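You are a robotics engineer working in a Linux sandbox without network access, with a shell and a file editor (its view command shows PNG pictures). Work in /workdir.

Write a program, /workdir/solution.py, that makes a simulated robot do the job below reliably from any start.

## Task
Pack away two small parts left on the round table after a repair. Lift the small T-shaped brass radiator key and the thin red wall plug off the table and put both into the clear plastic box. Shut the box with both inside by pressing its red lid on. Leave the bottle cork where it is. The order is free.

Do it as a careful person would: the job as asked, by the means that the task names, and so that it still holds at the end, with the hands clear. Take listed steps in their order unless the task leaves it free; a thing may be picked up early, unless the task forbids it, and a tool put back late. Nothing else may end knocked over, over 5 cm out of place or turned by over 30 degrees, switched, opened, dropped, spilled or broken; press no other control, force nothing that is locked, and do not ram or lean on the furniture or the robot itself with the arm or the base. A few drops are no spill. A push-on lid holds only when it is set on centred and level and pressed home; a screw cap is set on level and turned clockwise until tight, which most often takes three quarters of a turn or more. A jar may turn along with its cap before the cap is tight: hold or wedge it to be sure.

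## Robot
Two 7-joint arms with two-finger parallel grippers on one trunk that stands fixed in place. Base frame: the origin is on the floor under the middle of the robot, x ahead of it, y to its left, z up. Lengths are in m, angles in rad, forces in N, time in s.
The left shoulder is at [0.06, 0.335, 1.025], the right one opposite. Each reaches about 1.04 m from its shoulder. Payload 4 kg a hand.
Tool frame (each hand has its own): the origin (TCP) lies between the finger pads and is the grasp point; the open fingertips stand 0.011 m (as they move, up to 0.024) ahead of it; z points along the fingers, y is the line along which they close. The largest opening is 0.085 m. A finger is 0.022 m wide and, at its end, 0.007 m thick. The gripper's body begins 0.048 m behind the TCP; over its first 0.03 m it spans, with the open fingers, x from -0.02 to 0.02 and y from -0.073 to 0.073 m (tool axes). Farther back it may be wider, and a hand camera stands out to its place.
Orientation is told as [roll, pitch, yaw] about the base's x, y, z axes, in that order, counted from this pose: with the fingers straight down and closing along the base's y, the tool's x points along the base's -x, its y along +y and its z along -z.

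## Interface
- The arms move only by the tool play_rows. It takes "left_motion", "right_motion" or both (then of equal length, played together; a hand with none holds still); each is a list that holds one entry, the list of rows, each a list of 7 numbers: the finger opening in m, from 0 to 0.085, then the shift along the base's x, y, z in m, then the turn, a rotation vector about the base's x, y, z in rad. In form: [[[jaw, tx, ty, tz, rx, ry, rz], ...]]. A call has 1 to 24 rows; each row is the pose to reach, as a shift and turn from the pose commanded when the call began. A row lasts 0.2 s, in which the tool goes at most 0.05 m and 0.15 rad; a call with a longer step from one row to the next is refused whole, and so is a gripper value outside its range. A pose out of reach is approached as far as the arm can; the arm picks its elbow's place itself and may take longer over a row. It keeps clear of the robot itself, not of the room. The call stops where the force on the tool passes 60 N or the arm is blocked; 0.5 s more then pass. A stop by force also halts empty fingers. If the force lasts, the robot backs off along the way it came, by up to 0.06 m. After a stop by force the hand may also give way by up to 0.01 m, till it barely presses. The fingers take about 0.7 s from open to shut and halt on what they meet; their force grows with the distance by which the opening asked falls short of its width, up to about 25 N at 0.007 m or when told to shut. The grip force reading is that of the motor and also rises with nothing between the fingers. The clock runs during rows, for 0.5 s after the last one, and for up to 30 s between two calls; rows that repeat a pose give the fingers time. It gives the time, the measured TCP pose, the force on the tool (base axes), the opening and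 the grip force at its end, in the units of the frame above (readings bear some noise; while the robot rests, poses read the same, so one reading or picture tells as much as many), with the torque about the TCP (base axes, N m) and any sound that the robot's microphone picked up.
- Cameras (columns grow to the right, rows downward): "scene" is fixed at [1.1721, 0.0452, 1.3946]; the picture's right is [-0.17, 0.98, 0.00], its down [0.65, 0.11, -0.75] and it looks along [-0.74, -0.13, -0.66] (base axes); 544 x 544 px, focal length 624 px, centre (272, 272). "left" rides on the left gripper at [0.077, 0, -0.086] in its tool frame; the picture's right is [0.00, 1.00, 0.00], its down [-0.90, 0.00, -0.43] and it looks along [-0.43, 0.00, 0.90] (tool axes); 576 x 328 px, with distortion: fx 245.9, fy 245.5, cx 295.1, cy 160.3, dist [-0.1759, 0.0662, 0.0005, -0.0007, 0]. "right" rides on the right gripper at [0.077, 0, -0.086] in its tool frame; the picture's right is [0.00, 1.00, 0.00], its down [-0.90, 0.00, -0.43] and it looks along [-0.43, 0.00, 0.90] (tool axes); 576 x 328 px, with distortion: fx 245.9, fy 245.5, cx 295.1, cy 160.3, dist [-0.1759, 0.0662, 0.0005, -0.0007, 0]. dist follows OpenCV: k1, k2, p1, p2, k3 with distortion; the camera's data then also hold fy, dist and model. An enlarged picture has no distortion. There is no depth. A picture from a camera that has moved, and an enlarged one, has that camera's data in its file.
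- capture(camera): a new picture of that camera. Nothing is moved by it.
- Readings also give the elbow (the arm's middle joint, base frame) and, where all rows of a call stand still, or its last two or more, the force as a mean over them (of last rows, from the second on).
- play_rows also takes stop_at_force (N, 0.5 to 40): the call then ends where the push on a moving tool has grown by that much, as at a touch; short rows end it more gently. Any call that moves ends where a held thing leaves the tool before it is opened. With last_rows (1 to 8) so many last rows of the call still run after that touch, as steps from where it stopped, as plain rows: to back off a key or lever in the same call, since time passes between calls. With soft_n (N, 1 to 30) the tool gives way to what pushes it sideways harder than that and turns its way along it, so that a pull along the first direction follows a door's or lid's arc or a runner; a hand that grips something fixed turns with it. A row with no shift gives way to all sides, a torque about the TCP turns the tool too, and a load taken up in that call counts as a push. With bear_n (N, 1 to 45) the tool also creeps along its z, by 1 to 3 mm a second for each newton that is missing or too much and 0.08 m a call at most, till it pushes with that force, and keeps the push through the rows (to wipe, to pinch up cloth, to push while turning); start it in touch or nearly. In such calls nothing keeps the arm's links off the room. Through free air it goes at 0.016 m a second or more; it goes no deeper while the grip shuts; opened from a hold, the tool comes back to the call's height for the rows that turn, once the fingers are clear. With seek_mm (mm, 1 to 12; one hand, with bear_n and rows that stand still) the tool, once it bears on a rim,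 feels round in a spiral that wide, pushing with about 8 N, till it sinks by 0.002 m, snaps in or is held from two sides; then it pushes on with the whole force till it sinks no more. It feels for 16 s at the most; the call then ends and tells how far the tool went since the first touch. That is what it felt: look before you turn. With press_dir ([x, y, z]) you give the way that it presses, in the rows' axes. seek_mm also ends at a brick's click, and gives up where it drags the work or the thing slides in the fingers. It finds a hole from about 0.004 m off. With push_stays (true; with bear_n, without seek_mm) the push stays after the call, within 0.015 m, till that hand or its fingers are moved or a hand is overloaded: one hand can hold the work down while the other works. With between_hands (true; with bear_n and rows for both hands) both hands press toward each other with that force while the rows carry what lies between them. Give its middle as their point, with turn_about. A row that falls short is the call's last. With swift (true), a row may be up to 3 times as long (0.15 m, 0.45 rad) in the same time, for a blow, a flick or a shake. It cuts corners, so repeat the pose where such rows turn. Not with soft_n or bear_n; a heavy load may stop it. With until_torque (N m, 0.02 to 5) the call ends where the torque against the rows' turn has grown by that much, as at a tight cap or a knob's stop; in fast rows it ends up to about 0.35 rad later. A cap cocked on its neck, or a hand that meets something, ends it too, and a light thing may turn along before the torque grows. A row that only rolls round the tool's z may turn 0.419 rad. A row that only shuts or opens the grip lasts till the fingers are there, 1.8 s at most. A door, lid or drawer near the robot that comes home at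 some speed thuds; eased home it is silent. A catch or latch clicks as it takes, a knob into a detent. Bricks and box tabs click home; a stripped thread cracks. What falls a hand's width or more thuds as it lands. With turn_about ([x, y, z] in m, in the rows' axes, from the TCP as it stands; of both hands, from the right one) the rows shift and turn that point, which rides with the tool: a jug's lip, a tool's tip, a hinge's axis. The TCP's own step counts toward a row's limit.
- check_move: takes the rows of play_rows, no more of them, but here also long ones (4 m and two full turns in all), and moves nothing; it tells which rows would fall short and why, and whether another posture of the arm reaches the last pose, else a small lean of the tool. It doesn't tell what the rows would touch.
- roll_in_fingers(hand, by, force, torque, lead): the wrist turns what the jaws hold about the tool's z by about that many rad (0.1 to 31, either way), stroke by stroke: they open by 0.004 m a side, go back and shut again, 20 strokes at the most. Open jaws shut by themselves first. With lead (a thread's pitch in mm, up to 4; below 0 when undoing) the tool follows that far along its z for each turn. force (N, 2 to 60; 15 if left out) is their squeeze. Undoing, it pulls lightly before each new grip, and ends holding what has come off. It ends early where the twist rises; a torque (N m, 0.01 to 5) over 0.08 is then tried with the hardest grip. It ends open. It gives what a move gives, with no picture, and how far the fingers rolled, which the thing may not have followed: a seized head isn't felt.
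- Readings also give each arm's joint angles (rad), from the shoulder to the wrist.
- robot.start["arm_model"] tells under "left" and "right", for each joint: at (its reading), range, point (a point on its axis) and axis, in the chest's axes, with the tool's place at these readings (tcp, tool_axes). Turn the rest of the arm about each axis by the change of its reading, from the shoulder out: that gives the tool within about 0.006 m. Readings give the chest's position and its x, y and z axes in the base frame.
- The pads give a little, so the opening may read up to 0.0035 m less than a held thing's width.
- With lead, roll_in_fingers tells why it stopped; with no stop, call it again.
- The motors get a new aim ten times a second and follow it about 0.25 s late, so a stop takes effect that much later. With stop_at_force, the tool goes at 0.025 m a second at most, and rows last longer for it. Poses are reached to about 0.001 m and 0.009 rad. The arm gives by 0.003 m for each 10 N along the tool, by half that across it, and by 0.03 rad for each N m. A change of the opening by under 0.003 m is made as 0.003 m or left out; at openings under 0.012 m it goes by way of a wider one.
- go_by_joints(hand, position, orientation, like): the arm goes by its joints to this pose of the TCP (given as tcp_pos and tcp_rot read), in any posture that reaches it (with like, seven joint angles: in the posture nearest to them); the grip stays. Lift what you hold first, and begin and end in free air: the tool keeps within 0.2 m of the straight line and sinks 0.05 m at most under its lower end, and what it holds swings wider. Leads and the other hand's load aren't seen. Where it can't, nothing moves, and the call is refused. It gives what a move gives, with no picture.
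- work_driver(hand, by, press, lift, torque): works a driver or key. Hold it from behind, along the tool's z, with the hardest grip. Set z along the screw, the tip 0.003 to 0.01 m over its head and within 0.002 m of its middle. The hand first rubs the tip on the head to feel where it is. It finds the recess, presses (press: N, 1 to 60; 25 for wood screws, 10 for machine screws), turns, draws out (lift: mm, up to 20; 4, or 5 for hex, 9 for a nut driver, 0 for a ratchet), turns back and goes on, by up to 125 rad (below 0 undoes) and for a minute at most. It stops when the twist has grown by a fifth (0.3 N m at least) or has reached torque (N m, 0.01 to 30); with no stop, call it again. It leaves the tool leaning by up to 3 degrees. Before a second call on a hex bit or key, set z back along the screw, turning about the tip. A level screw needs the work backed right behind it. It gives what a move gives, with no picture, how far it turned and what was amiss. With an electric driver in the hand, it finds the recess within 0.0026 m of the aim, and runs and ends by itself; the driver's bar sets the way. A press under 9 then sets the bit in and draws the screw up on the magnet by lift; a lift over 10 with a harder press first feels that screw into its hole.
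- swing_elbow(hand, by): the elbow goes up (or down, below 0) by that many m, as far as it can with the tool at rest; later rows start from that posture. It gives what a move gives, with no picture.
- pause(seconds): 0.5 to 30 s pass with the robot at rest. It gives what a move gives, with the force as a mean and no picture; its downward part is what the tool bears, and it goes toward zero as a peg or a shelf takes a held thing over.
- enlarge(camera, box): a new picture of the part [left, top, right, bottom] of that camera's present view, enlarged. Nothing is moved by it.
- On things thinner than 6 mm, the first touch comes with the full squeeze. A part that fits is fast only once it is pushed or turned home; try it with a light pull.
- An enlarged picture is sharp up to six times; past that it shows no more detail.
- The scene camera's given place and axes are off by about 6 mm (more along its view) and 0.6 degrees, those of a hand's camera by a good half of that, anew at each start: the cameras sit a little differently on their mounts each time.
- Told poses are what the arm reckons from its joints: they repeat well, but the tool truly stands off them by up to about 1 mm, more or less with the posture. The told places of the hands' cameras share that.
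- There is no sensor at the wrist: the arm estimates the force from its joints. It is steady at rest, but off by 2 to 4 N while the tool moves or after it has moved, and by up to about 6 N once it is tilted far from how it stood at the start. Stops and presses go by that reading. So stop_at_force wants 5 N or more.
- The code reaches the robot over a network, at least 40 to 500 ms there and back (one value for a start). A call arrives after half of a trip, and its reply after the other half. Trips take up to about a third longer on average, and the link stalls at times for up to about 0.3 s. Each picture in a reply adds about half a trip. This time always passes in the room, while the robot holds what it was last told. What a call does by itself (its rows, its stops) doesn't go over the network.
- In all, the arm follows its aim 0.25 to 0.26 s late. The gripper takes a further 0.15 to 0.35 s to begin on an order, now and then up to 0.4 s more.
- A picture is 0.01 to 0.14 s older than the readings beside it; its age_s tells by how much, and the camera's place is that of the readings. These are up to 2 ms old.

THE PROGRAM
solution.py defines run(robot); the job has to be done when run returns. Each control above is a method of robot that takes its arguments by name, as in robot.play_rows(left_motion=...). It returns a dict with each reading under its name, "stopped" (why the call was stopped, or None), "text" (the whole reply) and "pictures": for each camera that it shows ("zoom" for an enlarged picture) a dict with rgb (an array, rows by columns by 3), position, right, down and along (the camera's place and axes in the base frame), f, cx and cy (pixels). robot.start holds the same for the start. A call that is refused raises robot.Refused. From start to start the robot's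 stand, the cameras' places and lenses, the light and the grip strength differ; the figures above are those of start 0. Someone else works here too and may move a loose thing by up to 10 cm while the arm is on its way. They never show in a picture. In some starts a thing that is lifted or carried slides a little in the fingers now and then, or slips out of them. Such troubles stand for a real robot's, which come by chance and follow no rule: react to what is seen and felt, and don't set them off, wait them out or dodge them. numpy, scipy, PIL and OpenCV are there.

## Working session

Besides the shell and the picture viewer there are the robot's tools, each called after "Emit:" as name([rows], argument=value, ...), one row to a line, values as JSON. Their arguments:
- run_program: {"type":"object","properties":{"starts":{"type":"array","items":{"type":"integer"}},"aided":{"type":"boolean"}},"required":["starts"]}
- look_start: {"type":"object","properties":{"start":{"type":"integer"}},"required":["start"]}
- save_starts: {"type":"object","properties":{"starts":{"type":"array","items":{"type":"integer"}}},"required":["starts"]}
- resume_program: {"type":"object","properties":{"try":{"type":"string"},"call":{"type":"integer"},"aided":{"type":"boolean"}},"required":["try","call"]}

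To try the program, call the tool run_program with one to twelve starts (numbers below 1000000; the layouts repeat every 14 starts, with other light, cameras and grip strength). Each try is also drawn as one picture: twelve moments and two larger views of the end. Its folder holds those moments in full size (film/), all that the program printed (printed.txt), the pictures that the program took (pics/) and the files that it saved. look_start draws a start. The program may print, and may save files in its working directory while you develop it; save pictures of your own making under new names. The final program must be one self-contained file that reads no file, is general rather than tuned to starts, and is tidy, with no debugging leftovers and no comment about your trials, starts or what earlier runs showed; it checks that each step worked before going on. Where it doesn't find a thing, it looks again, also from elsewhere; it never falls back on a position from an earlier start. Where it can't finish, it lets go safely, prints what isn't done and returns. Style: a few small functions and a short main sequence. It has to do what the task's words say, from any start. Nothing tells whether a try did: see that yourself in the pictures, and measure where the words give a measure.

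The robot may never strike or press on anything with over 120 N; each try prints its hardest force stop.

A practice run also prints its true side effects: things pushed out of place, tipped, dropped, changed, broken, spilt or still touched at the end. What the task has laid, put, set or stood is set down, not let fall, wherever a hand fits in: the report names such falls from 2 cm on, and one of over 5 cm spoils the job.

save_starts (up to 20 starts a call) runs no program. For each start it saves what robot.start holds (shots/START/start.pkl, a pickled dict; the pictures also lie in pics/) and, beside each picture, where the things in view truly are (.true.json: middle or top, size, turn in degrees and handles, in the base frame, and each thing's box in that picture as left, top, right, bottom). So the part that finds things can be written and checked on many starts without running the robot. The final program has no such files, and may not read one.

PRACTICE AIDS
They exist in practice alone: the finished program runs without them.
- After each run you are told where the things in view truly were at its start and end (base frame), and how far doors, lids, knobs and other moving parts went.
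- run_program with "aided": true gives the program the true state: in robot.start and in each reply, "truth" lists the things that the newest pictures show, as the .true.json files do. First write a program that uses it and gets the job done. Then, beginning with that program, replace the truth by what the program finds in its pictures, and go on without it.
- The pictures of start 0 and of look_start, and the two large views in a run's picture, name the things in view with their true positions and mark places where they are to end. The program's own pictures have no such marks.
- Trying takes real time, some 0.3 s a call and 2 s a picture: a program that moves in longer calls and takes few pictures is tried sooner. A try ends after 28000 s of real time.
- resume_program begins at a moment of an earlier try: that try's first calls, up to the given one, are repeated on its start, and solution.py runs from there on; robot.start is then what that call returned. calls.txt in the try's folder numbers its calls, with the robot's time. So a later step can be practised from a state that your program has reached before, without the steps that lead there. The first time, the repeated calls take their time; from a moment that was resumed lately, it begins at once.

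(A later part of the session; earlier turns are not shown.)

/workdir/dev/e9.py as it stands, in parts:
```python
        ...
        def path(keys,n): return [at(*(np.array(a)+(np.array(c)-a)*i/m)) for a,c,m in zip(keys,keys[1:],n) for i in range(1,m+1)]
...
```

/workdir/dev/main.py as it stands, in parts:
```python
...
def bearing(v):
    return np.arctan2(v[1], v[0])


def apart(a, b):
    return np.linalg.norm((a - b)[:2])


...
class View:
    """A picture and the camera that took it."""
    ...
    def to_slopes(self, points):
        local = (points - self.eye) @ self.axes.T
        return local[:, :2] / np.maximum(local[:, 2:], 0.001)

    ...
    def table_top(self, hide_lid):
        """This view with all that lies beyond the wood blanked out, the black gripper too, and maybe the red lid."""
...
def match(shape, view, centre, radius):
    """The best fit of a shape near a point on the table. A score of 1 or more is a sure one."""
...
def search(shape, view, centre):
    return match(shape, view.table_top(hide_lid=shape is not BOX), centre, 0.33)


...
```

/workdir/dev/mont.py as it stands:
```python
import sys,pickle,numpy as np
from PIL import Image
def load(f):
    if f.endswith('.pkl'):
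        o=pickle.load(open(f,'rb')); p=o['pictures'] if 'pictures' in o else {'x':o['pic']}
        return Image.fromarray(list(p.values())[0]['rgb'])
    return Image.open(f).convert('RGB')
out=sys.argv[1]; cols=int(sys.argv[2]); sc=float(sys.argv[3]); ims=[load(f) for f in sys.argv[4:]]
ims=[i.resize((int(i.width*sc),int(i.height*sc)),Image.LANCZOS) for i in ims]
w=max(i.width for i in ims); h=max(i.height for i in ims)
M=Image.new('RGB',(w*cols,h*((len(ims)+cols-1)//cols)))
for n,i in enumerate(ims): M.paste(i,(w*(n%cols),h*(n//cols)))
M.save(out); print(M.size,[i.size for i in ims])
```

```bash
cd /workdir && ls runs/026_start42/film runs/026_start37/pics | tail -50; python dev/mont.py dev/chk26.png 3 0.9 runs/026_start37/film/09_* runs/026_start37/film/10_* runs/026_start37/film/11_* runs/026_start42/film/09_* runs/026_start42/film/10_* runs/026_start42/film/11_*
```

```text
070_right.json
070_right.png
072_right.json
072_right.png
076_right.json
076_right.png
084_scene.json
084_scene.png
093_right.json
093_right.png
094_scene.json
094_scene.png
096_right.json
096_right.png
098_right.json
098_right.png
100_right.json
100_right.png
101_scene.json
101_scene.png
104_right.json
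104_right.png
110_right.json
110_right.png
111_scene.json
111_scene.png
114_right.json
114_right.png
122_right.json
122_right.png
130_right.json
130_right.png
133_right.json
133_right.png
140_right.json
140_right.png

runs/026_start42/film:
00_0s.png
01_16s.png
02_26s.png
03_36s.png
04_61s.png
05_76s.png
06_89s.png
07_111s.png
08_127s.png
09_144s.png
10_171s.png
11_200s.png
(1728, 720) [(576, 360), (576, 360), (576, 360), (576, 360), (576, 360), (576, 360)]
```

View /workdir/dev/chk26.png

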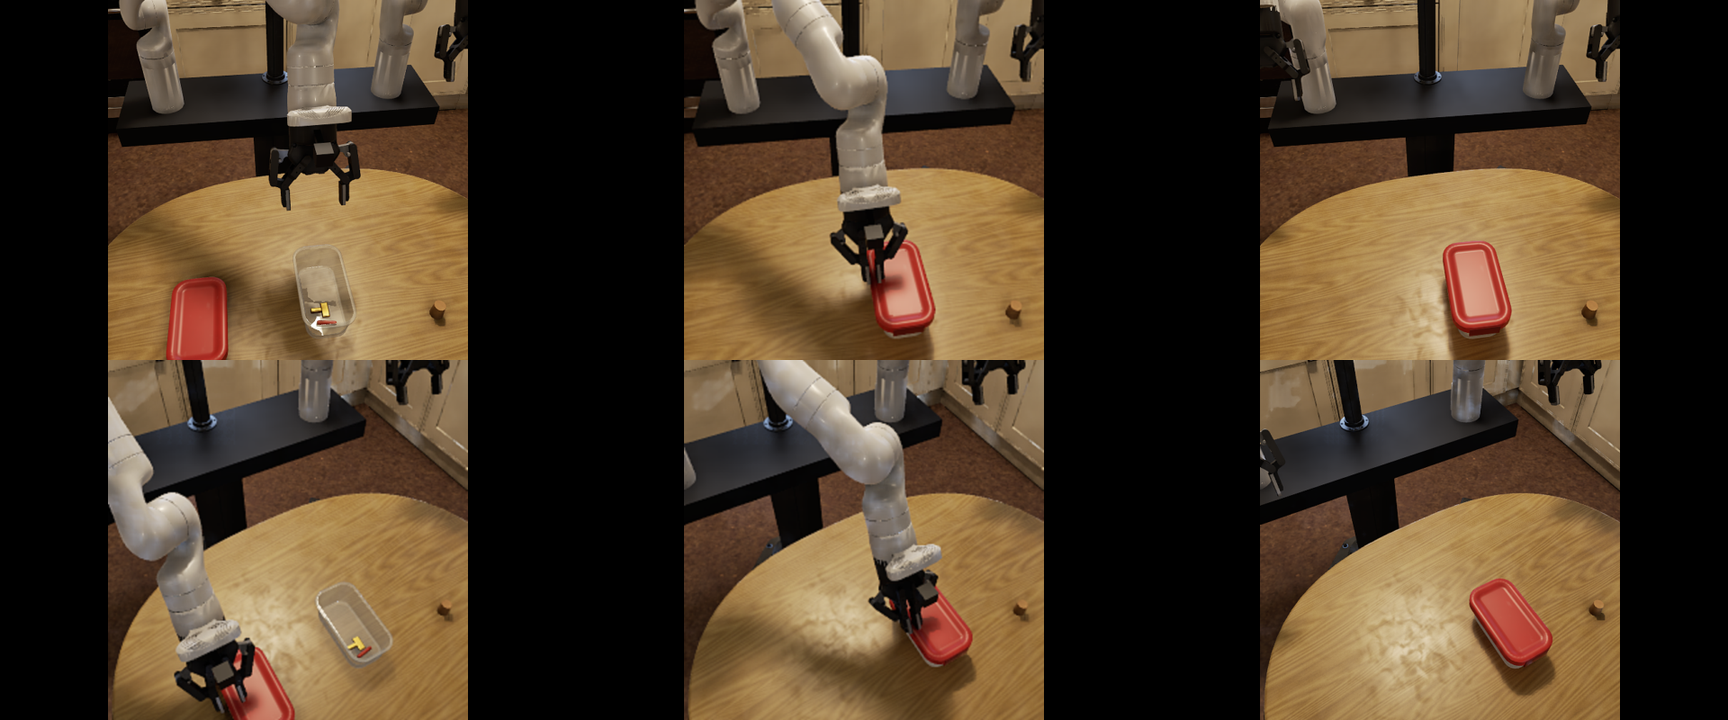

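Emit:
run_program(starts=[44,45,46,47,48,49,50,51,52,53,54,55])

```text
start 44: the program ran to its end; ended at 196 s after 112 calls; force stops 0; side effects: none; picture: runs/027_start44/film.png
truly, at the start (base frame, m): radiator key middle [0.64, 0.268, 0.754], turned 0.0 degrees; food box middle [0.75, 0.098, 0.78], turned 0.0 degrees; wall plug middle [0.55, 0.048, 0.753], turned 0.0 degrees
truly, at the end (base frame, m): radiator key middle [0.762, 0.101, 0.758], turned -88.0 degrees; food box middle [0.749, 0.1, 0.78], turned 0.0 degrees; wall plug middle [0.793, 0.106, 0.757], turned -89.0 degrees; lid middle [0.749, 0.1, 0.809], turned 0.0 degrees; cork middle [0.8, 0.298, 0.764], turned 0.0 degrees
Both parts are in the box and its lid is on.

start 45: the program ran to its end; ended at 211 s after 123 calls; force stops 0; side effects: none; picture: runs/027_start45/film.png
truly, at the start (base frame, m): radiator key middle [0.64, 0.168, 0.754], turned 0.0 degrees; food box middle [0.75, -0.002, 0.78], turned 0.0 degrees; wall plug middle [0.55, -0.052, 0.753], turned 0.0 degrees
truly, at the end (base frame, m): radiator key middle [0.776, -0.006, 0.758], turned -91.0 degrees; food box middle [0.75, 0.001, 0.78], turned 0.0 degrees
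Trying again: the radiator key is no longer under the fingers.
Both parts are in the box and its lid is on.

start 46: the program ran to its end; ended at 162 s after 109 calls; force stops 0; side effects: none; picture: runs/027_start46/film.png
truly, at the start (base frame, m): radiator key middle [0.59, 0.218, 0.754], turned 0.0 degrees; food box middle [0.7, 0.048, 0.78], turned 0.0 degrees; wall plug middle [0.5, -0.002, 0.753], turned 0.0 degrees; cork middle [0.75, 0.248, 0.764], turned 0.0 degrees; lid middle [0.719, -0.17, 0.763], turned 0.0 degrees
truly, at the end (base frame, m): radiator key middle [0.695, 0.046, 0.758], turned -88.0 degrees; food box middle [0.698, 0.049, 0.78], turned 0.0 degrees; wall plug middle [0.725, 0.051, 0.757], turned -91.0 degrees; cork middle [0.75, 0.248, 0.764], turned 0.0 degrees; lid middle [0.698, 0.049, 0.809], turned 0.0 degrees
Both parts are in the box and its lid is on.

start 47: the program ran to its end; ended at 227 s after 111 calls; force stops 0; side effects: none; picture: runs/027_start47/film.png
truly, at the start (base frame, m): radiator key middle [0.64, 0.268, 0.754], turned 0.0 degrees; food box middle [0.75, 0.098, 0.78], turned 0.0 degrees; wall plug middle [0.55, 0.048, 0.753], turned 0.0 degrees
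truly, at the end (base frame, m): radiator key middle [0.762, 0.1, 0.758], turned -89.0 degrees; food box middle [0.753, 0.105, 0.78], turned 0.0 degrees; wall plug middle [0.792, 0.107, 0.757], turned -88.0 degrees; lid middle [0.753, 0.105, 0.809], turned 0.0 degrees; cork middle [0.8, 0.298, 0.764], turned 0.0 degrees
Both parts are in the box and its lid is on.

start 48: the program ran to its end; ended at 203 s after 126 calls; force stops 0; side effects: none; picture: runs/027_start48/film.png
truly, at the start (base frame, m): radiator key middle [0.64, 0.168, 0.754], turned 0.0 degrees; food box middle [0.75, -0.002, 0.78], turned 0.0 degrees; wall plug middle [0.55, -0.052, 0.753], turned 0.0 degrees
truly, at the end (base frame, m): radiator key middle [0.767, -0.005, 0.758], turned -94.0 degrees; food box middle [0.747, 0.004, 0.78], turned 0.0 degrees; wall plug middle [0.796, 0.008, 0.757], turned 98.0 degrees
Trying again: it has slipped out of the fingers.
Both parts are in the box and its lid is on.

start 49: the program ran to its end; ended at 180 s after 110 calls; force stops 0; side effects: none; picture: runs/027_start49/film.png
truly, at the start (base frame, m): radiator key middle [0.59, 0.218, 0.754], turned 0.0 degrees; food box middle [0.7, 0.048, 0.78], turned 0.0 degrees; wall plug middle [0.5, -0.002, 0.753], turned 0.0 degrees; lid middle [0.719, -0.17, 0.763], turned 0.0 degrees
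truly, at the end (base frame, m): radiator key middle [0.697, 0.043, 0.758], turned -90.0 degrees; food box middle [0.699, 0.046, 0.78], turned 0.0 degrees; wall plug middle [0.728, 0.047, 0.757], turned -92.0 degrees; cork middle [0.75, 0.248, 0.764], turned 0.0 degrees; lid middle [0.699, 0.046, 0.809], turned 0.0 degrees
Both parts are in the box and its lid is on.

start 50: the program ran to its end; ended at 237 s after 147 calls; force stops 0; side effects: none; picture: runs/027_start50/film.png
truly, at the start (base frame, m): radiator key middle [0.64, 0.268, 0.754], turned 0.0 degrees; food box middle [0.75, 0.098, 0.78], turned 0.0 degrees; wall plug middle [0.55, 0.048, 0.753], turned 0.0 degrees; lid middle [0.769, -0.12, 0.763], turned 0.0 degrees; cork middle [0.8, 0.298, 0.764], turned 0.0 degrees
truly, at the end (base frame, m): radiator key middle [0.72, 0.107, 0.758], turned -89.0 degrees; food box middle [0.749, 0.101, 0.78], turned 0.0 degrees; wall plug middle [0.774, 0.095, 0.757], turned -92.0 degrees; lid middle [0.749, 0.101, 0.809], turned 0.0 degrees; cork middle [0.8, 0.298, 0.764], turned 0.0 degrees
Trying again: it has slipped out of the fingers.
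Trying again: the radiator key is no longer under the fingers.
Trying again: it has slipped out of the fingers.
Both parts are in the box and its lid is on.

start 51: the program ran to its end; ended at 211 s after 111 calls; force stops 0; side effects: none; picture: runs/027_start51/film.png
truly, at the start (base frame, m): radiator key middle [0.64, 0.168, 0.754], turned 0.0 degrees; food box middle [0.75, -0.002, 0.78], turned 0.0 degrees; wall plug middle [0.55, -0.052, 0.753], turned 0.0 degrees; cork middle [0.8, 0.198, 0.764], turned 0.0 degrees
truly, at the end (base frame, m): radiator key middle [0.78, -0.006, 0.758], turned -91.0 degrees; food box middle [0.752, 0.001, 0.78], turned 0.0 degrees; wall plug middle [0.803, 0.001, 0.757], turned 101.0 degrees
Both parts are in the box and its lid is on.

start 52: the program ran to its end; ended at 185 s after 119 calls; force stops 0; side effects: none; picture: runs/027_start52/film.png
truly, at the start (base frame, m): radiator key middle [0.59, 0.218, 0.754], turned 0.0 degrees; food box middle [0.7, 0.048, 0.78], turned 0.0 degrees; wall plug middle [0.5, -0.002, 0.753], turned 0.0 degrees; cork middle [0.75, 0.248, 0.764], turned 0.0 degrees; lid middle [0.719, -0.17, 0.763], turned 0.0 degrees
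truly, at the end (base frame, m): radiator key middle [0.701, 0.046, 0.758], turned -90.0 degrees; food box middle [0.7, 0.053, 0.78], turned 1.0 degrees; wall plug middle [0.74, 0.048, 0.757], turned -88.0 degrees; cork middle [0.75, 0.248, 0.764], turned 0.0 degrees; lid middle [0.7, 0.053, 0.809], turned 1.0 degrees
Trying again: the radiator key is no longer under the fingers.
Both parts are in the box and its lid is on.

start 53: the program ran to its end; ended at 191 s after 109 calls; force stops 0; side effects: none; picture: runs/027_start53/film.png
truly, at the start (base frame, m): radiator key middle [0.64, 0.268, 0.754], turned 0.0 degrees; food box middle [0.75, 0.098, 0.78], turned 0.0 degrees; wall plug middle [0.55, 0.048, 0.753], turned 0.0 degrees
truly, at the end (base frame, m): radiator key middle [0.759, 0.093, 0.758], turned -91.0 degrees; food box middle [0.751, 0.098, 0.78], turned 0.0 degrees; wall plug middle [0.793, 0.096, 0.757], turned -88.0 degrees; cork middle [0.8, 0.298, 0.764], turned 0.0 degrees; lid middle [0.751, 0.098, 0.809], turned 0.0 degrees
Both parts are in the box and its lid is on.

start 54: the program ran to its end; ended at 187 s after 120 calls; force stops 0; side effects: none; picture: runs/027_start54/film.png
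truly, at the start (base frame, m): radiator key middle [0.59, 0.218, 0.754], turned 0.0 degrees; food box middle [0.7, 0.048, 0.78], turned 0.0 degrees; wall plug middle [0.5, -0.002, 0.753], turned 0.0 degrees; cork middle [0.75, 0.248, 0.764], turned 0.0 degrees
truly, at the end (base frame, m): radiator key middle [0.696, 0.043, 0.758], turned -89.0 degrees; food box middle [0.699, 0.049, 0.78], turned 0.0 degrees; wall plug middle [0.726, 0.05, 0.757], turned -90.0 degrees; cork middle [0.75, 0.248, 0.764], turned 0.0 degrees; lid middle [0.699, 0.049, 0.809], turned 0.0 degrees
Trying again: the wall plug is no longer under the fingers.
Both parts are in the box and its lid is on.

start 55: the program ran to its end; ended at 170 s after 109 calls; force stops 0; side effects: none; picture: runs/027_start55/film.png
truly, at the start (base frame, m): radiator key middle [0.64, 0.268, 0.754], turned 0.0 degrees; food box middle [0.75, 0.098, 0.78], turned 0.0 degrees; wall plug middle [0.55, 0.048, 0.753], turned 0.0 degrees; lid middle [0.769, -0.12, 0.763], turned 0.0 degrees
truly, at the end (base frame, m): radiator key middle [0.757, 0.098, 0.758], turned -91.0 degrees; food box middle [0.746, 0.1, 0.78], turned 0.0 degrees; wall plug middle [0.788, 0.105, 0.757], turned -89.0 degrees; lid middle [0.746, 0.1, 0.809], turned 0.0 degrees; cork middle [0.8, 0.298, 0.764], turned 0.0 degrees
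Both parts are in the box and its lid is on.
```

```bash
cd /workdir && python dev/mont.py dev/chk27.png 4 0.8 $(for s in 45 48 51; do ls runs/027_start$s/film/0[89]_* runs/027_start$s/film/1[01]_*; done); cat runs/027_start50/calls.txt | head -80 | awk '{printf "%s %s %s | ", $1,$2,$4}'; ls runs/027_start50/pics/*.png | xargs -n1 basename | tr '\n' ' '
```

```text
(2048, 960) [(512, 320), (512, 320), (512, 320), (512, 320), (512, 320), (512, 320), (512, 320), (512, 320), (512, 320), (512, 320), (512, 320), (512, 320)]
1 5.4 play_rows | 2 7.5 play_rows | 3 12.9 play_rows | 4 15.0 play_rows | 5 15.2 capture | 6 15.7 capture | 7 18.2 play_rows | 8 18.4 capture | 9 18.9 capture | 10 21.8 play_rows | 11 21.9 capture | 12 22.9 capture | 13 23.4 capture | 14 27.7 play_rows | 15 30.7 play_rows | 16 30.9 capture | 17 31.9 capture | 18 32.1 capture | 19 34.9 play_rows | 20 35.0 capture | 21 37.8 play_rows | 22 41.3 play_rows | 23 41.4 capture | 24 43.6 play_rows | 25 45.1 play_rows | 26 46.7 play_rows | 27 48.2 play_rows | 28 50.0 play_rows | 29 50.8 play_rows | 30 52.4 play_rows | 31 52.6 capture | 32 53.6 capture | 33 55.5 play_rows | 34 55.7 capture | 35 58.0 play_rows | 36 58.1 capture | 37 63.2 play_rows | 38 66.6 play_rows | 39 66.8 capture | 40 68.5 play_rows | 41 72.4 play_rows | 42 72.5 capture | 43 73.5 capture | 44 75.3 play_rows | 45 75.4 capture | 46 78.4 play_rows | 47 81.9 play_rows | 48 82.0 capture | 49 84.4 play_rows | 50 86.1 play_rows | 51 87.7 play_rows | 52 89.2 play_rows | 53 91.9 play_rows | 54 92.0 capture | 55 95.6 play_rows | 56 97.6 play_rows | 57 98.4 play_rows | 58 99.9 play_rows | 59 101.5 play_rows | 60 103.0 play_rows | 61 106.1 play_rows | 62 106.2 capture | 63 107.2 capture | 64 108.2 play_rows | 65 108.3 capture | 66 109.5 capture | 67 110.8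 play_rows | 68 111.0 capture | 69 112.0 capture | 70 112.2 capture | 71 114.4 play_rows | 72 114.6 capture | 73 117.0 play_rows | 74 120.4 play_rows | 75 120.6 capture | 76 122.8 play_rows | 77 124.4 play_rows | 78 126.1 play_rows | 79 127.6 play_rows | 80 131.4 play_rows | 000_left.png 000_right.png 000_scene.png 007_scene.png 008_scene.png 010_right.png 011_scene.png 013_right.png 014_scene.png 015_scene.png 019_left.png 020_scene.png 021_scene.png 023_left.png 027_left.png 037_left.png 038_scene.png 040_left.png 042_left.png 046_left.png 050_left.png 051_scene.png 053_left.png 057_left.png 064_scene.png 074_left.png 075_scene.png 077_left.png 078_scene.png 080_left.png 081_scene.png 082_scene.png 084_left.png 088_left.png 095_scene.png 104_left.png 105_scene.png 107_left.png 110_right.png 113_right.png 114_scene.png 117_right.png 125_right.png 128_right.png 129_scene.png 132_right.png 138_right.png 139_scene.png 141_right.png 149_right.png 157_right.png 160_right.png 168_right.png 
```

View /workdir/dev/chk27.png

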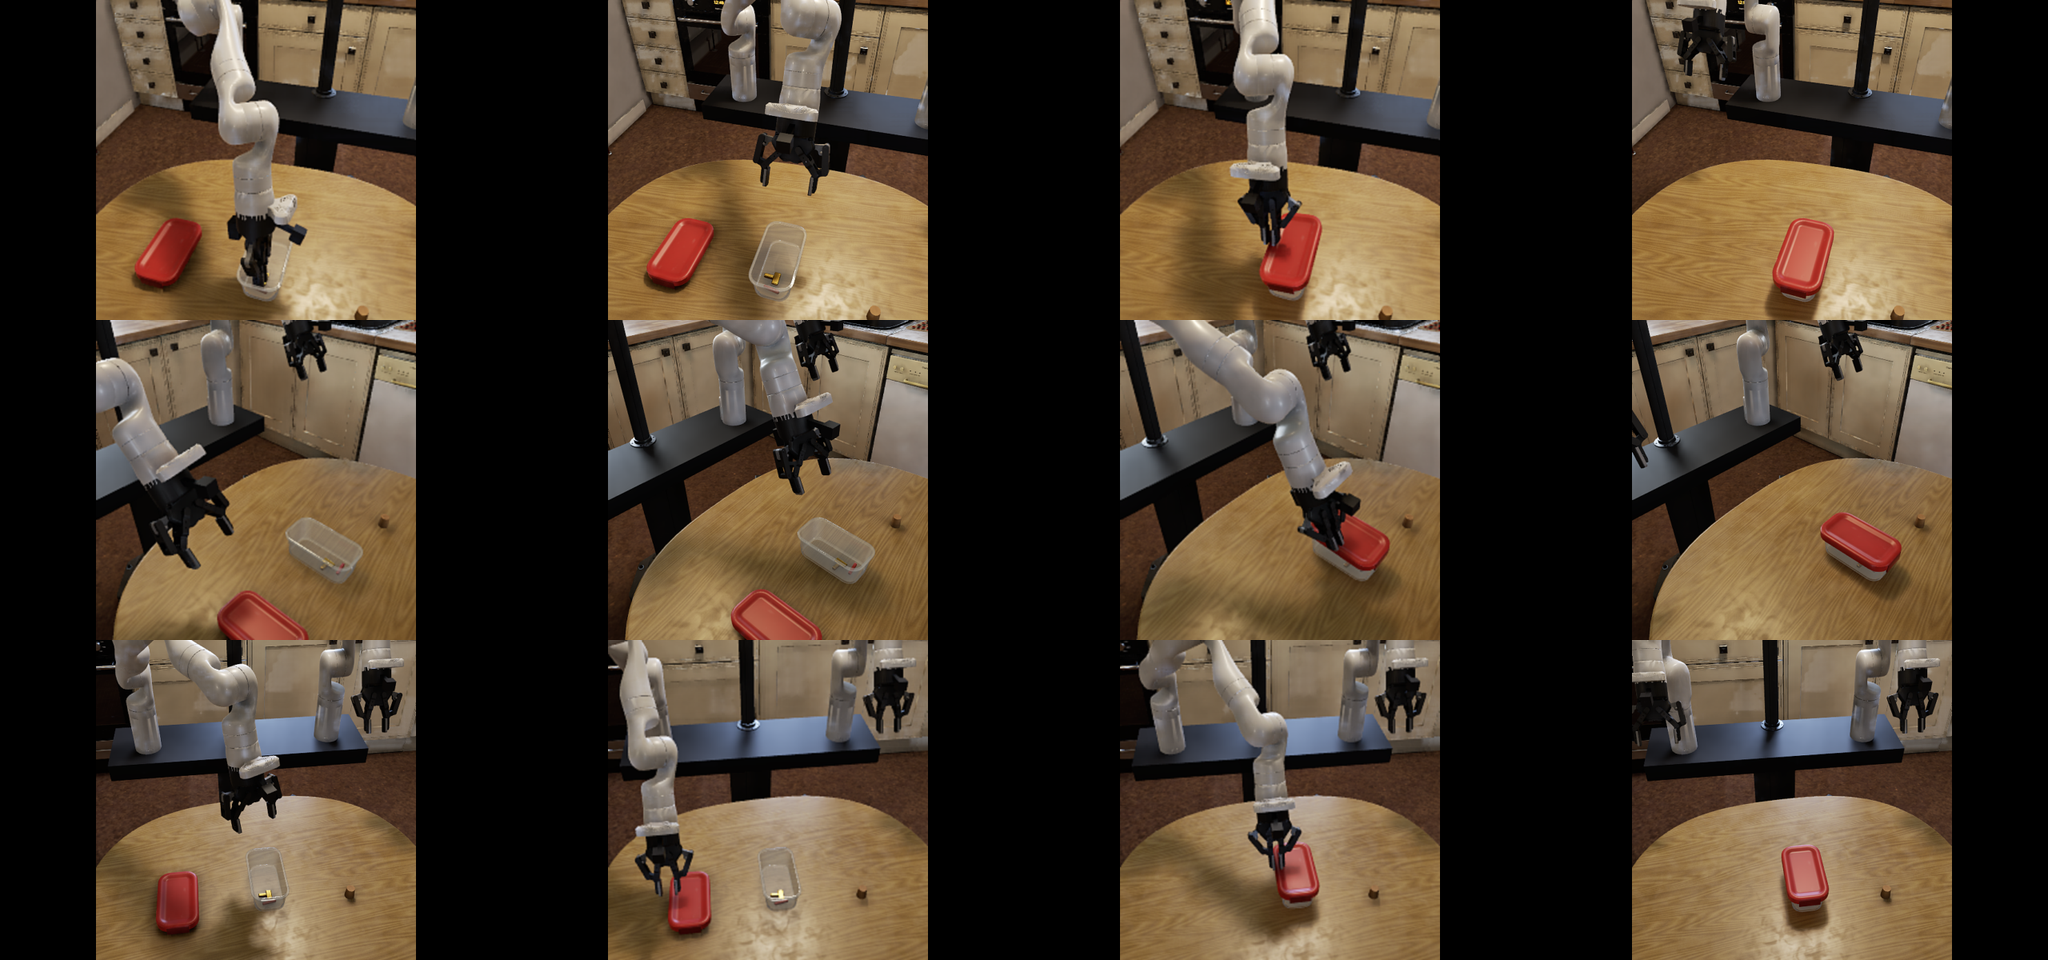

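View /workdir/runs/027_start50/film.png

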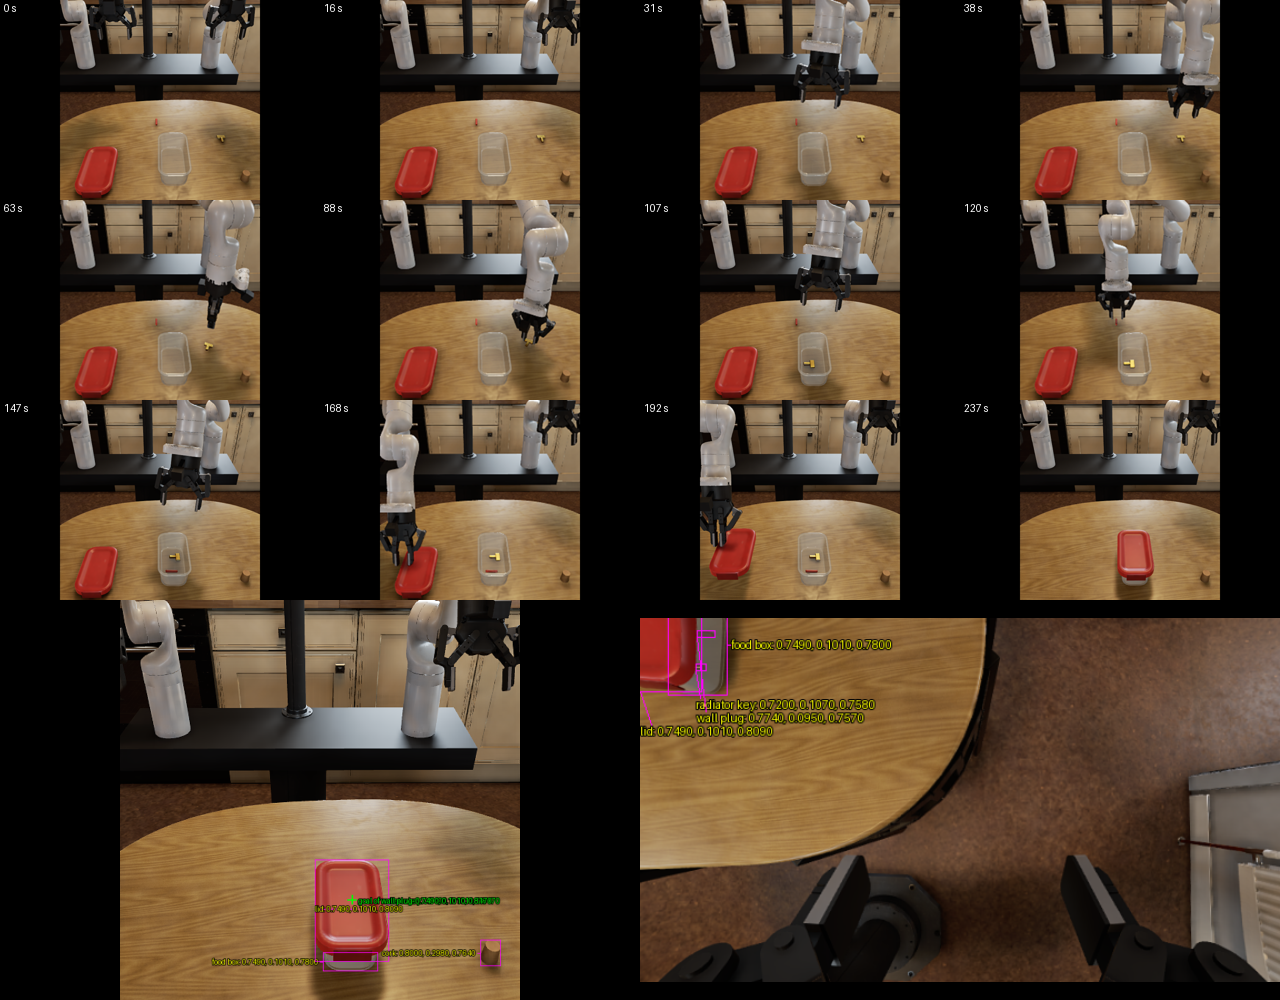

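```bash
cd /workdir && ls runs/027_start45/pics/*right.png | xargs -n1 basename | tr '\n' ' '; R=runs/027_start50/pics; python dev/mont.py dev/chk50.png 3 1 $R/042_left.png $R/046_left.png $R/050_left.png $R/053_left.png $R/057_left.png $(ls runs/027_start45/pics/*right.png | tail -9 | head -1)
```

```text
000_right.png 010_right.png 013_right.png 067_right.png 071_right.png 075_right.png 092_right.png 095_right.png 097_right.png 099_right.png 102_right.png 106_right.png 112_right.png 116_right.png 124_right.png 132_right.png 135_right.png 144_right.png (1728, 656) [(576, 328), (576, 328), (576, 328), (576, 328), (576, 328), (576, 328)]
```

View /workdir/dev/chk50.png

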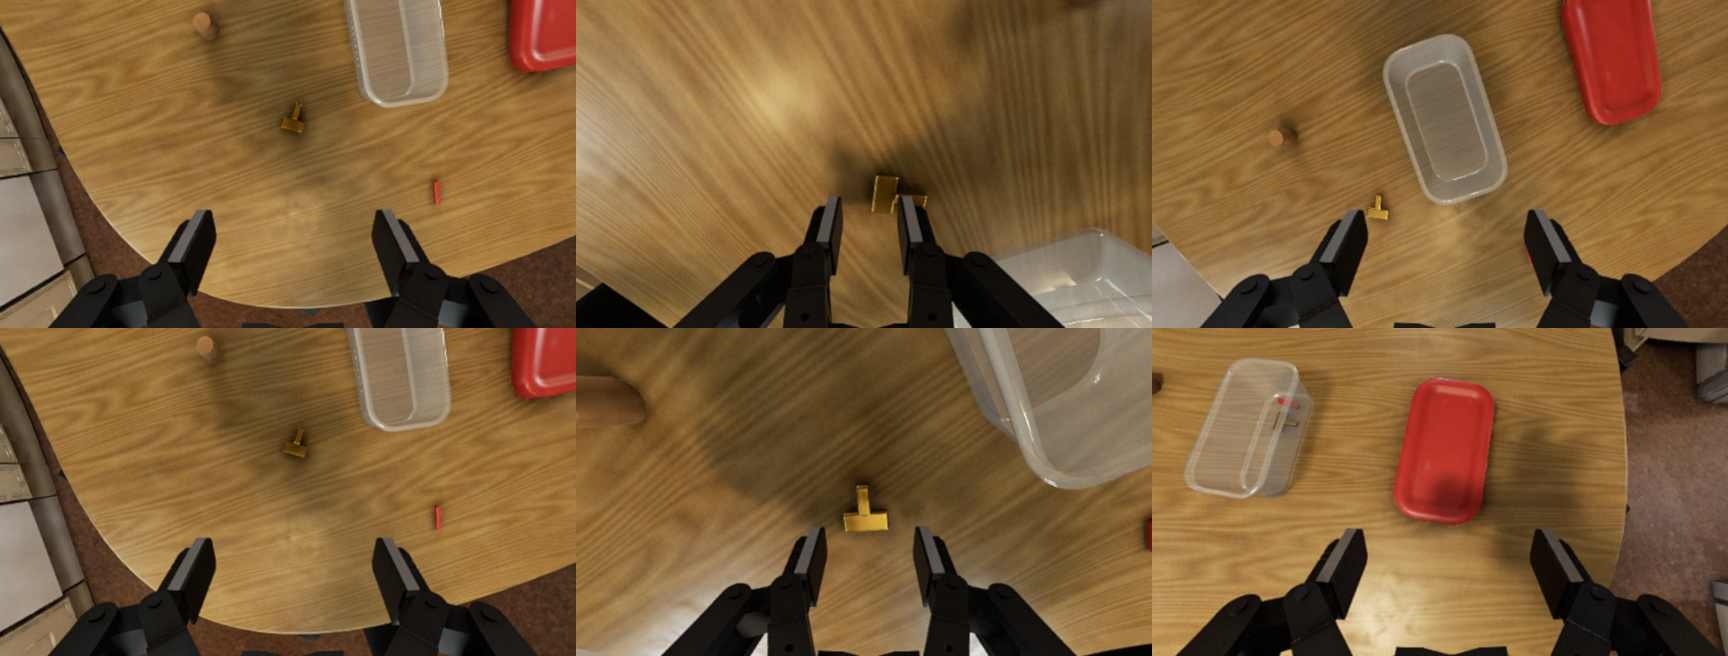

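```bash
cd /workdir && cat runs/027_start50/pics/042_left.json | head -40; cat > dev/chk_key.py <<'E'
import sys, json, numpy as np
sys.path.insert(0,'/workdir/dev')
from PIL import Image
import main as m
def load(f):
    j=json.load(open(f[:-4]+'.json')); j['rgb']=np.array(Image.open(f).convert('RGB')); return j
for n in ('023','042','053'):
    p=load(f'/workdir/runs/027_start50/pics/{n}_left.png')
    print(p.keys())
    v=m.View(p)
    for z in (0.745,0.75,0.755):
        c=np.array([0.66,0.22,z])
        a=m.search(m.KEY,v,c); b=m.search(m.KEY_ON_EDGE,v,c)
        print(n,z,a.pos.round(3),round(np.degrees(m.bearing(a.rot[:,0]))),round(float(a.score),2),'|',b.pos.round(3),round(np.degrees(m.bearing(b.rot[:,0]))),round(float(b.score),2))
E
python dev/chk_key.py
```

```text
{"position": [0.6632, 0.2171, 1.044], "right": [-0.1716, -0.9851, -0.001], "down": [-0.9733, 0.1695, 0.1549], "along": [-0.1524, 0.0275, -0.988], "f": 245.9, "cx": 295.1, "cy": 160.3, "fy": 245.5, "dist": [-0.1759, 0.0662, 0.0005, -0.0007, 0], "model": "radial", "age_s": 0.027}dict_keys(['position', 'right', 'down', 'along', 'f', 'cx', 'cy', 'fy', 'dist', 'model', 'age_s', 'rgb'])
023 0.745 [0.628 0.268 0.745] 0 1.35 | [0.622 0.268 0.745] 90 1.39
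023 0.75 [0.628 0.268 0.75 ] 0 1.36 | [0.622 0.268 0.75 ] 90 1.37
023 0.755 [0.628 0.268 0.755] 0 1.34 | [0.622 0.268 0.755] 90 1.33
dict_keys(['position', 'right', 'down', 'along', 'f', 'cx', 'cy', 'fy', 'dist', 'model', 'age_s', 'rgb'])
042 0.745 [0.662 0.219 0.745] -20 1.02 | [0.66  0.22  0.745] 70 1.09
042 0.75 [0.662 0.219 0.75 ] -20 1.0 | [0.66 0.22 0.75] 60 1.08
042 0.755 [0.664 0.22  0.755] -30 0.99 | [0.66  0.22  0.755] 60 1.07
dict_keys(['position', 'right', 'down', 'along', 'f', 'cx', 'cy', 'fy', 'dist', 'model', 'age_s', 'rgb'])
053 0.745 [0.665 0.219 0.745] -30 1.15 | [0.67  0.218 0.745] 140 1.1
053 0.75 [0.665 0.219 0.75 ] -30 1.16 | [0.67  0.218 0.75 ] 140 1.11
053 0.755 [0.665 0.219 0.755] -30 1.15 | [0.67  0.218 0.755] 140 1.1
```

```bash
cd /workdir && ls runs | tr '\n' ' '; ls dev; for d in runs/02[0-5]_*; do echo $d $(ls $d | grep -c pkl) $(ls $d/pics 2>/dev/null | grep -c png); done; cat dev/inj_part.py; cat dev/proxy.py
```

```text
002_start0 003_start1 004_start1 005_start1 006_start1 007_start1 008_start2 009_start10 009_start11 009_start12 009_start13 009_start14 009_start3 009_start4 009_start5 009_start6 009_start7 009_start8 009_start9 010_start1 010_start10 010_start12 010_start15 010_start18 010_start4 010_start7 011_start0 011_start1 011_start10 011_start11 011_start2 011_start3 011_start4 011_start5 011_start6 011_start7 011_start8 011_start9 012_start0 012_start1 012_start10 012_start11 012_start2 012_start3 012_start4 012_start5 012_start6 012_start7 012_start8 012_start9 013_start0 013_start1 013_start2 013_start3 013_start4 013_start5 014_start0 014_start1 014_start10 014_start11 014_start2 014_start3 014_start4 014_start5 014_start6 014_start7 014_start8 014_start9 015_start0 015_start1 015_start10 015_start11 015_start2 015_start3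 015_start4 015_start5 015_start6 015_start7 015_start8 015_start9 016_start20 016_start21 016_start22 016_start23 016_start24 016_start25 016_start26 016_start27 016_start28 016_start29 016_start30 016_start31 017_start0 017_start1 017_start10 017_start11 017_start2 017_start3 017_start4 017_start5 017_start6 017_start7 017_start8 017_start9 018_start0 018_start1 018_start10 018_start11 018_start2 018_start3 018_start4 018_start5 018_start6 018_start7 018_start8 018_start9 019_start0 019_start1 019_start10 019_start11 019_start13 019_start14 019_start15 019_start2 019_start4 019_start5 019_start6 019_start7 020_start0 020_start1 020_start10 020_start11 020_start2 020_start3 020_start4 020_start5 020_start6 020_start7 020_start8 020_start9 021_start0 021_start1 021_start10 021_start11 021_start2 021_start3 021_start7 021_start8 022_start2 023_start11 024_start2 025_start11 026_start32 026_start33 026_start34 026_start35 026_start36 026_start37 026_start38 026_start39 026_start40 026_start41 026_start42 026_start43 027_start44 027_start45 027_start46 027_start47 027_start48 027_start49 027_start50 027_start51 027_start52 027_start53 027_start54 027_start55 a1.py
chk26.png
chk27.png
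chk50.png
chk_key.py
crop.py
e1.py
e10.py
e2.py
e3.py
e4.py
e5.py
e6.py
e7.py
e8.py
e9.py
good_v2.py
good_v3.py
good_v3_untested.py
inj_lid.py
inj_part.py
lg.sh
main.py
main_v1.py
match.py
mk.sh
mont.py
motion.py
proxy.py
res.py
t0.py
t1.py
t10.py
t11.py
t12.py
t13.py
t14.py
t2.py
t3.py
t4.py
t5.py
t6.py
t7.py
t8.py
t9.py
view.py
wrap.py
xlib.py
runs/020_start0 93 95
runs/020_start1 83 85
runs/020_start10 75 77
runs/020_start11 351 353
runs/020_start2 317 319
runs/020_start3 79 81
runs/020_start4 52 54
runs/020_start5 50 52
runs/020_start6 37 39
runs/020_start7 55 57
runs/020_start8 105 107
runs/020_start9 36 38
runs/021_start0 48 50
runs/021_start1 54 56
runs/021_start10 49 51
runs/021_start11 58 60
runs/021_start2 48 50
runs/021_start3 53 55
runs/021_start7 43 45
runs/021_start8 60 62
runs/022_start2 148 147
runs/023_start11 168 167
runs/024_start2 40 39
runs/025_start11 50 49

def inject(P):
    rng=np.random.default_rng(int(P.start['left_tcp_pos'][0]*1e4)*7+int(P.start['right_tcp_pos'][0]*1e4)+SEED)
    Job.shut=lambda self: True
    hover=Job.hover; pack=Job.pack; left={'radiator key':1,'wall plug':1}; cur=[None]
    def pk(self,shape,end):
        cur[0]=shape
        return pack(self,shape,end)
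    def h(self,grasp):
        a=self.arm
        if a.holds and left[cur[0]]:
            left[cur[0]]-=1
            goal=np.r_[grasp.pos[:2],max(self.table+CARRY,grasp.pos[2]+0.033)]
            m=rng.uniform(0.0,0.02)
            for f in np.arange(0,1,0.01):
                p=a.pos+f*(goal-a.pos); q=(p-self.box.pos)@self.box.rot
                if abs(q[0])<0.081+m and abs(q[1])<0.045+m: break
            first,last=a.angles(a.rot),a.angles(grasp.rot); g=first+f*(last-first)
            a.move(p,attitude(g[0],g[1:]),step=0.03)
            a.grip(a.width+0.01); a.grip(a.jaw); a.grip(0); P.capture(camera='scene')
            T=P.truth; print(f'slip m={m:.3f}:',cur[0],np.round(np.subtract(T[cur[0]]['centre'],T['food box']['centre']),3),T[cur[0]]['yaw'],T[cur[0]]['tilt'])
            raise Setback('injected')
        return hover(self,grasp)
    Job.hover=h; Job.pack=pk
SEED=0

import pickle
def log(*a):
    with open('log.txt','a') as f: print(*a,file=f)
class Proxy:
    def __init__(s, robot):
        s._r = robot; s.start = robot.start; s.Refused = robot.Refused; s.n = 0; s.truth = {}; s.tag = ''
        s._see(robot.start); s.last=dict(robot.start)
        pickle.dump(robot.start, open('start.pkl', 'wb'))
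    def _see(s, o):
        for t in o.get('truth', []):
            if t['name'] in ('lid', 'food box', 'wall plug', 'radiator key', 'cork'):
                old = s.truth.get(t['name'])
                s.truth[t['name']] = t
    def __getattr__(s, name):
        f = getattr(s._r, name)
        def call(**kw):
            o = f(**kw); s.n += 1; s._see(o)
            short = ' '.join(f"{n.split()[-1]}{t['centre']}y{t['yaw']:.0f}t{t['tilt']}".replace(' ', '') for n, t in sorted(s.truth.items()) if s.last.get('T'+n) != (t['centre'], t['yaw'], t['tilt']))
            for n, t in s.truth.items(): s.last['T'+n] = (t['centre'], t['yaw'], t['tilt'])
            if name in ('capture', 'enlarge'):
                pickle.dump(dict(pic=list(o['pictures'].values())[0], truth=dict(s.truth), seen=[t['name'] for t in o.get('truth', [])], now={k: v for k, v in s.last.items() if k != 'pictures'}, cam=kw['camera'], tag=s.tag), open(f'p{s.n:03d}_{kw["camera"]}_{s.tag}.pkl', 'wb'))
                log(f'#{s.n} {name} {kw["camera"]} {s.tag} {short}')
            else:
                s.last.update(o)
                extra = [l[:150] for l in o['text'].split('\n') if not l.startswith(('left_', 'right_', 'time_s', 'chest')) and 'allow a turn' not in l]
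                for h in ('left', 'right'):
                    if h + '_motion' in kw or kw.get('hand') == h:
                        log(f"#{s.n} {o['time_s']} {h[0]} {o[h+'_tcp_pos']} {o[h+'_tcp_rot']} F{o[h+'_ft_force']} w{o[h+'_gripper_width']}".replace(', ', ','), short, [e.replace('the force on the tool changed by as much as was asked; the commanded pose now lies on the row\'s line, as far along as the tool got'[:100], 'TOUCH')[:130] for e in extra] or '')
            return o
        return call
```

```bash
cd /workdir && nproc && cat > dev/chk_key2.py <<'E'
import sys, glob, pickle, numpy as np
sys.path.insert(0,'/workdir/dev')
import cv2; cv2.setNumThreads(1)
import main as m
from multiprocessing import Pool
def one(f):
    o=pickle.load(open(f,'rb'))
    if o['cam']=='scene' or 'radiator key' not in o['seen']: return
    T=o['truth']['radiator key']; c=np.array(T['centre'])
    v=m.View(o['pic'])
    d=np.linalg.norm(v.eye-c); s=v.to_slopes(c[None])[0]
    if not 0.26<d<0.34 or np.hypot(*s)>0.35: return
    B=o['truth'].get('food box')
    inbox= B is not None and abs(c[0]-B['centre'][0])<0.075 and abs(c[1]-B['centre'][1])<0.04
    z=np.r_[c[:2],0.75]
    a=m.search(m.KEY,v,z); b=m.search(m.KEY_ON_EDGE,v,z)
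    an=m.match(m.KEY,v.table_top(True),z,0.012)
    return f,inbox,c[2],T['tilt'],T['yaw'],float(a.score),m.apart(a.pos,c),float(b.score),m.apart(b.pos,c),float(an.score)
fs=sorted(glob.glob('/workdir/runs/01[45789]_*/p*.pkl')+glob.glob('/workdir/runs/02[0-5]_*/p*.pkl'))
print(len(fs))
with Pool(8) as P: R=[r for r in P.map(one,fs,chunksize=8) if r]
pickle.dump(R,open('/workdir/dev/keyscores.pkl','wb'))
print(len(R))
E
time python dev/chk_key2.py
```

```text
2
4439
779
real	9m7.715s
user	17m25.450s
sys	0m31.941s
```

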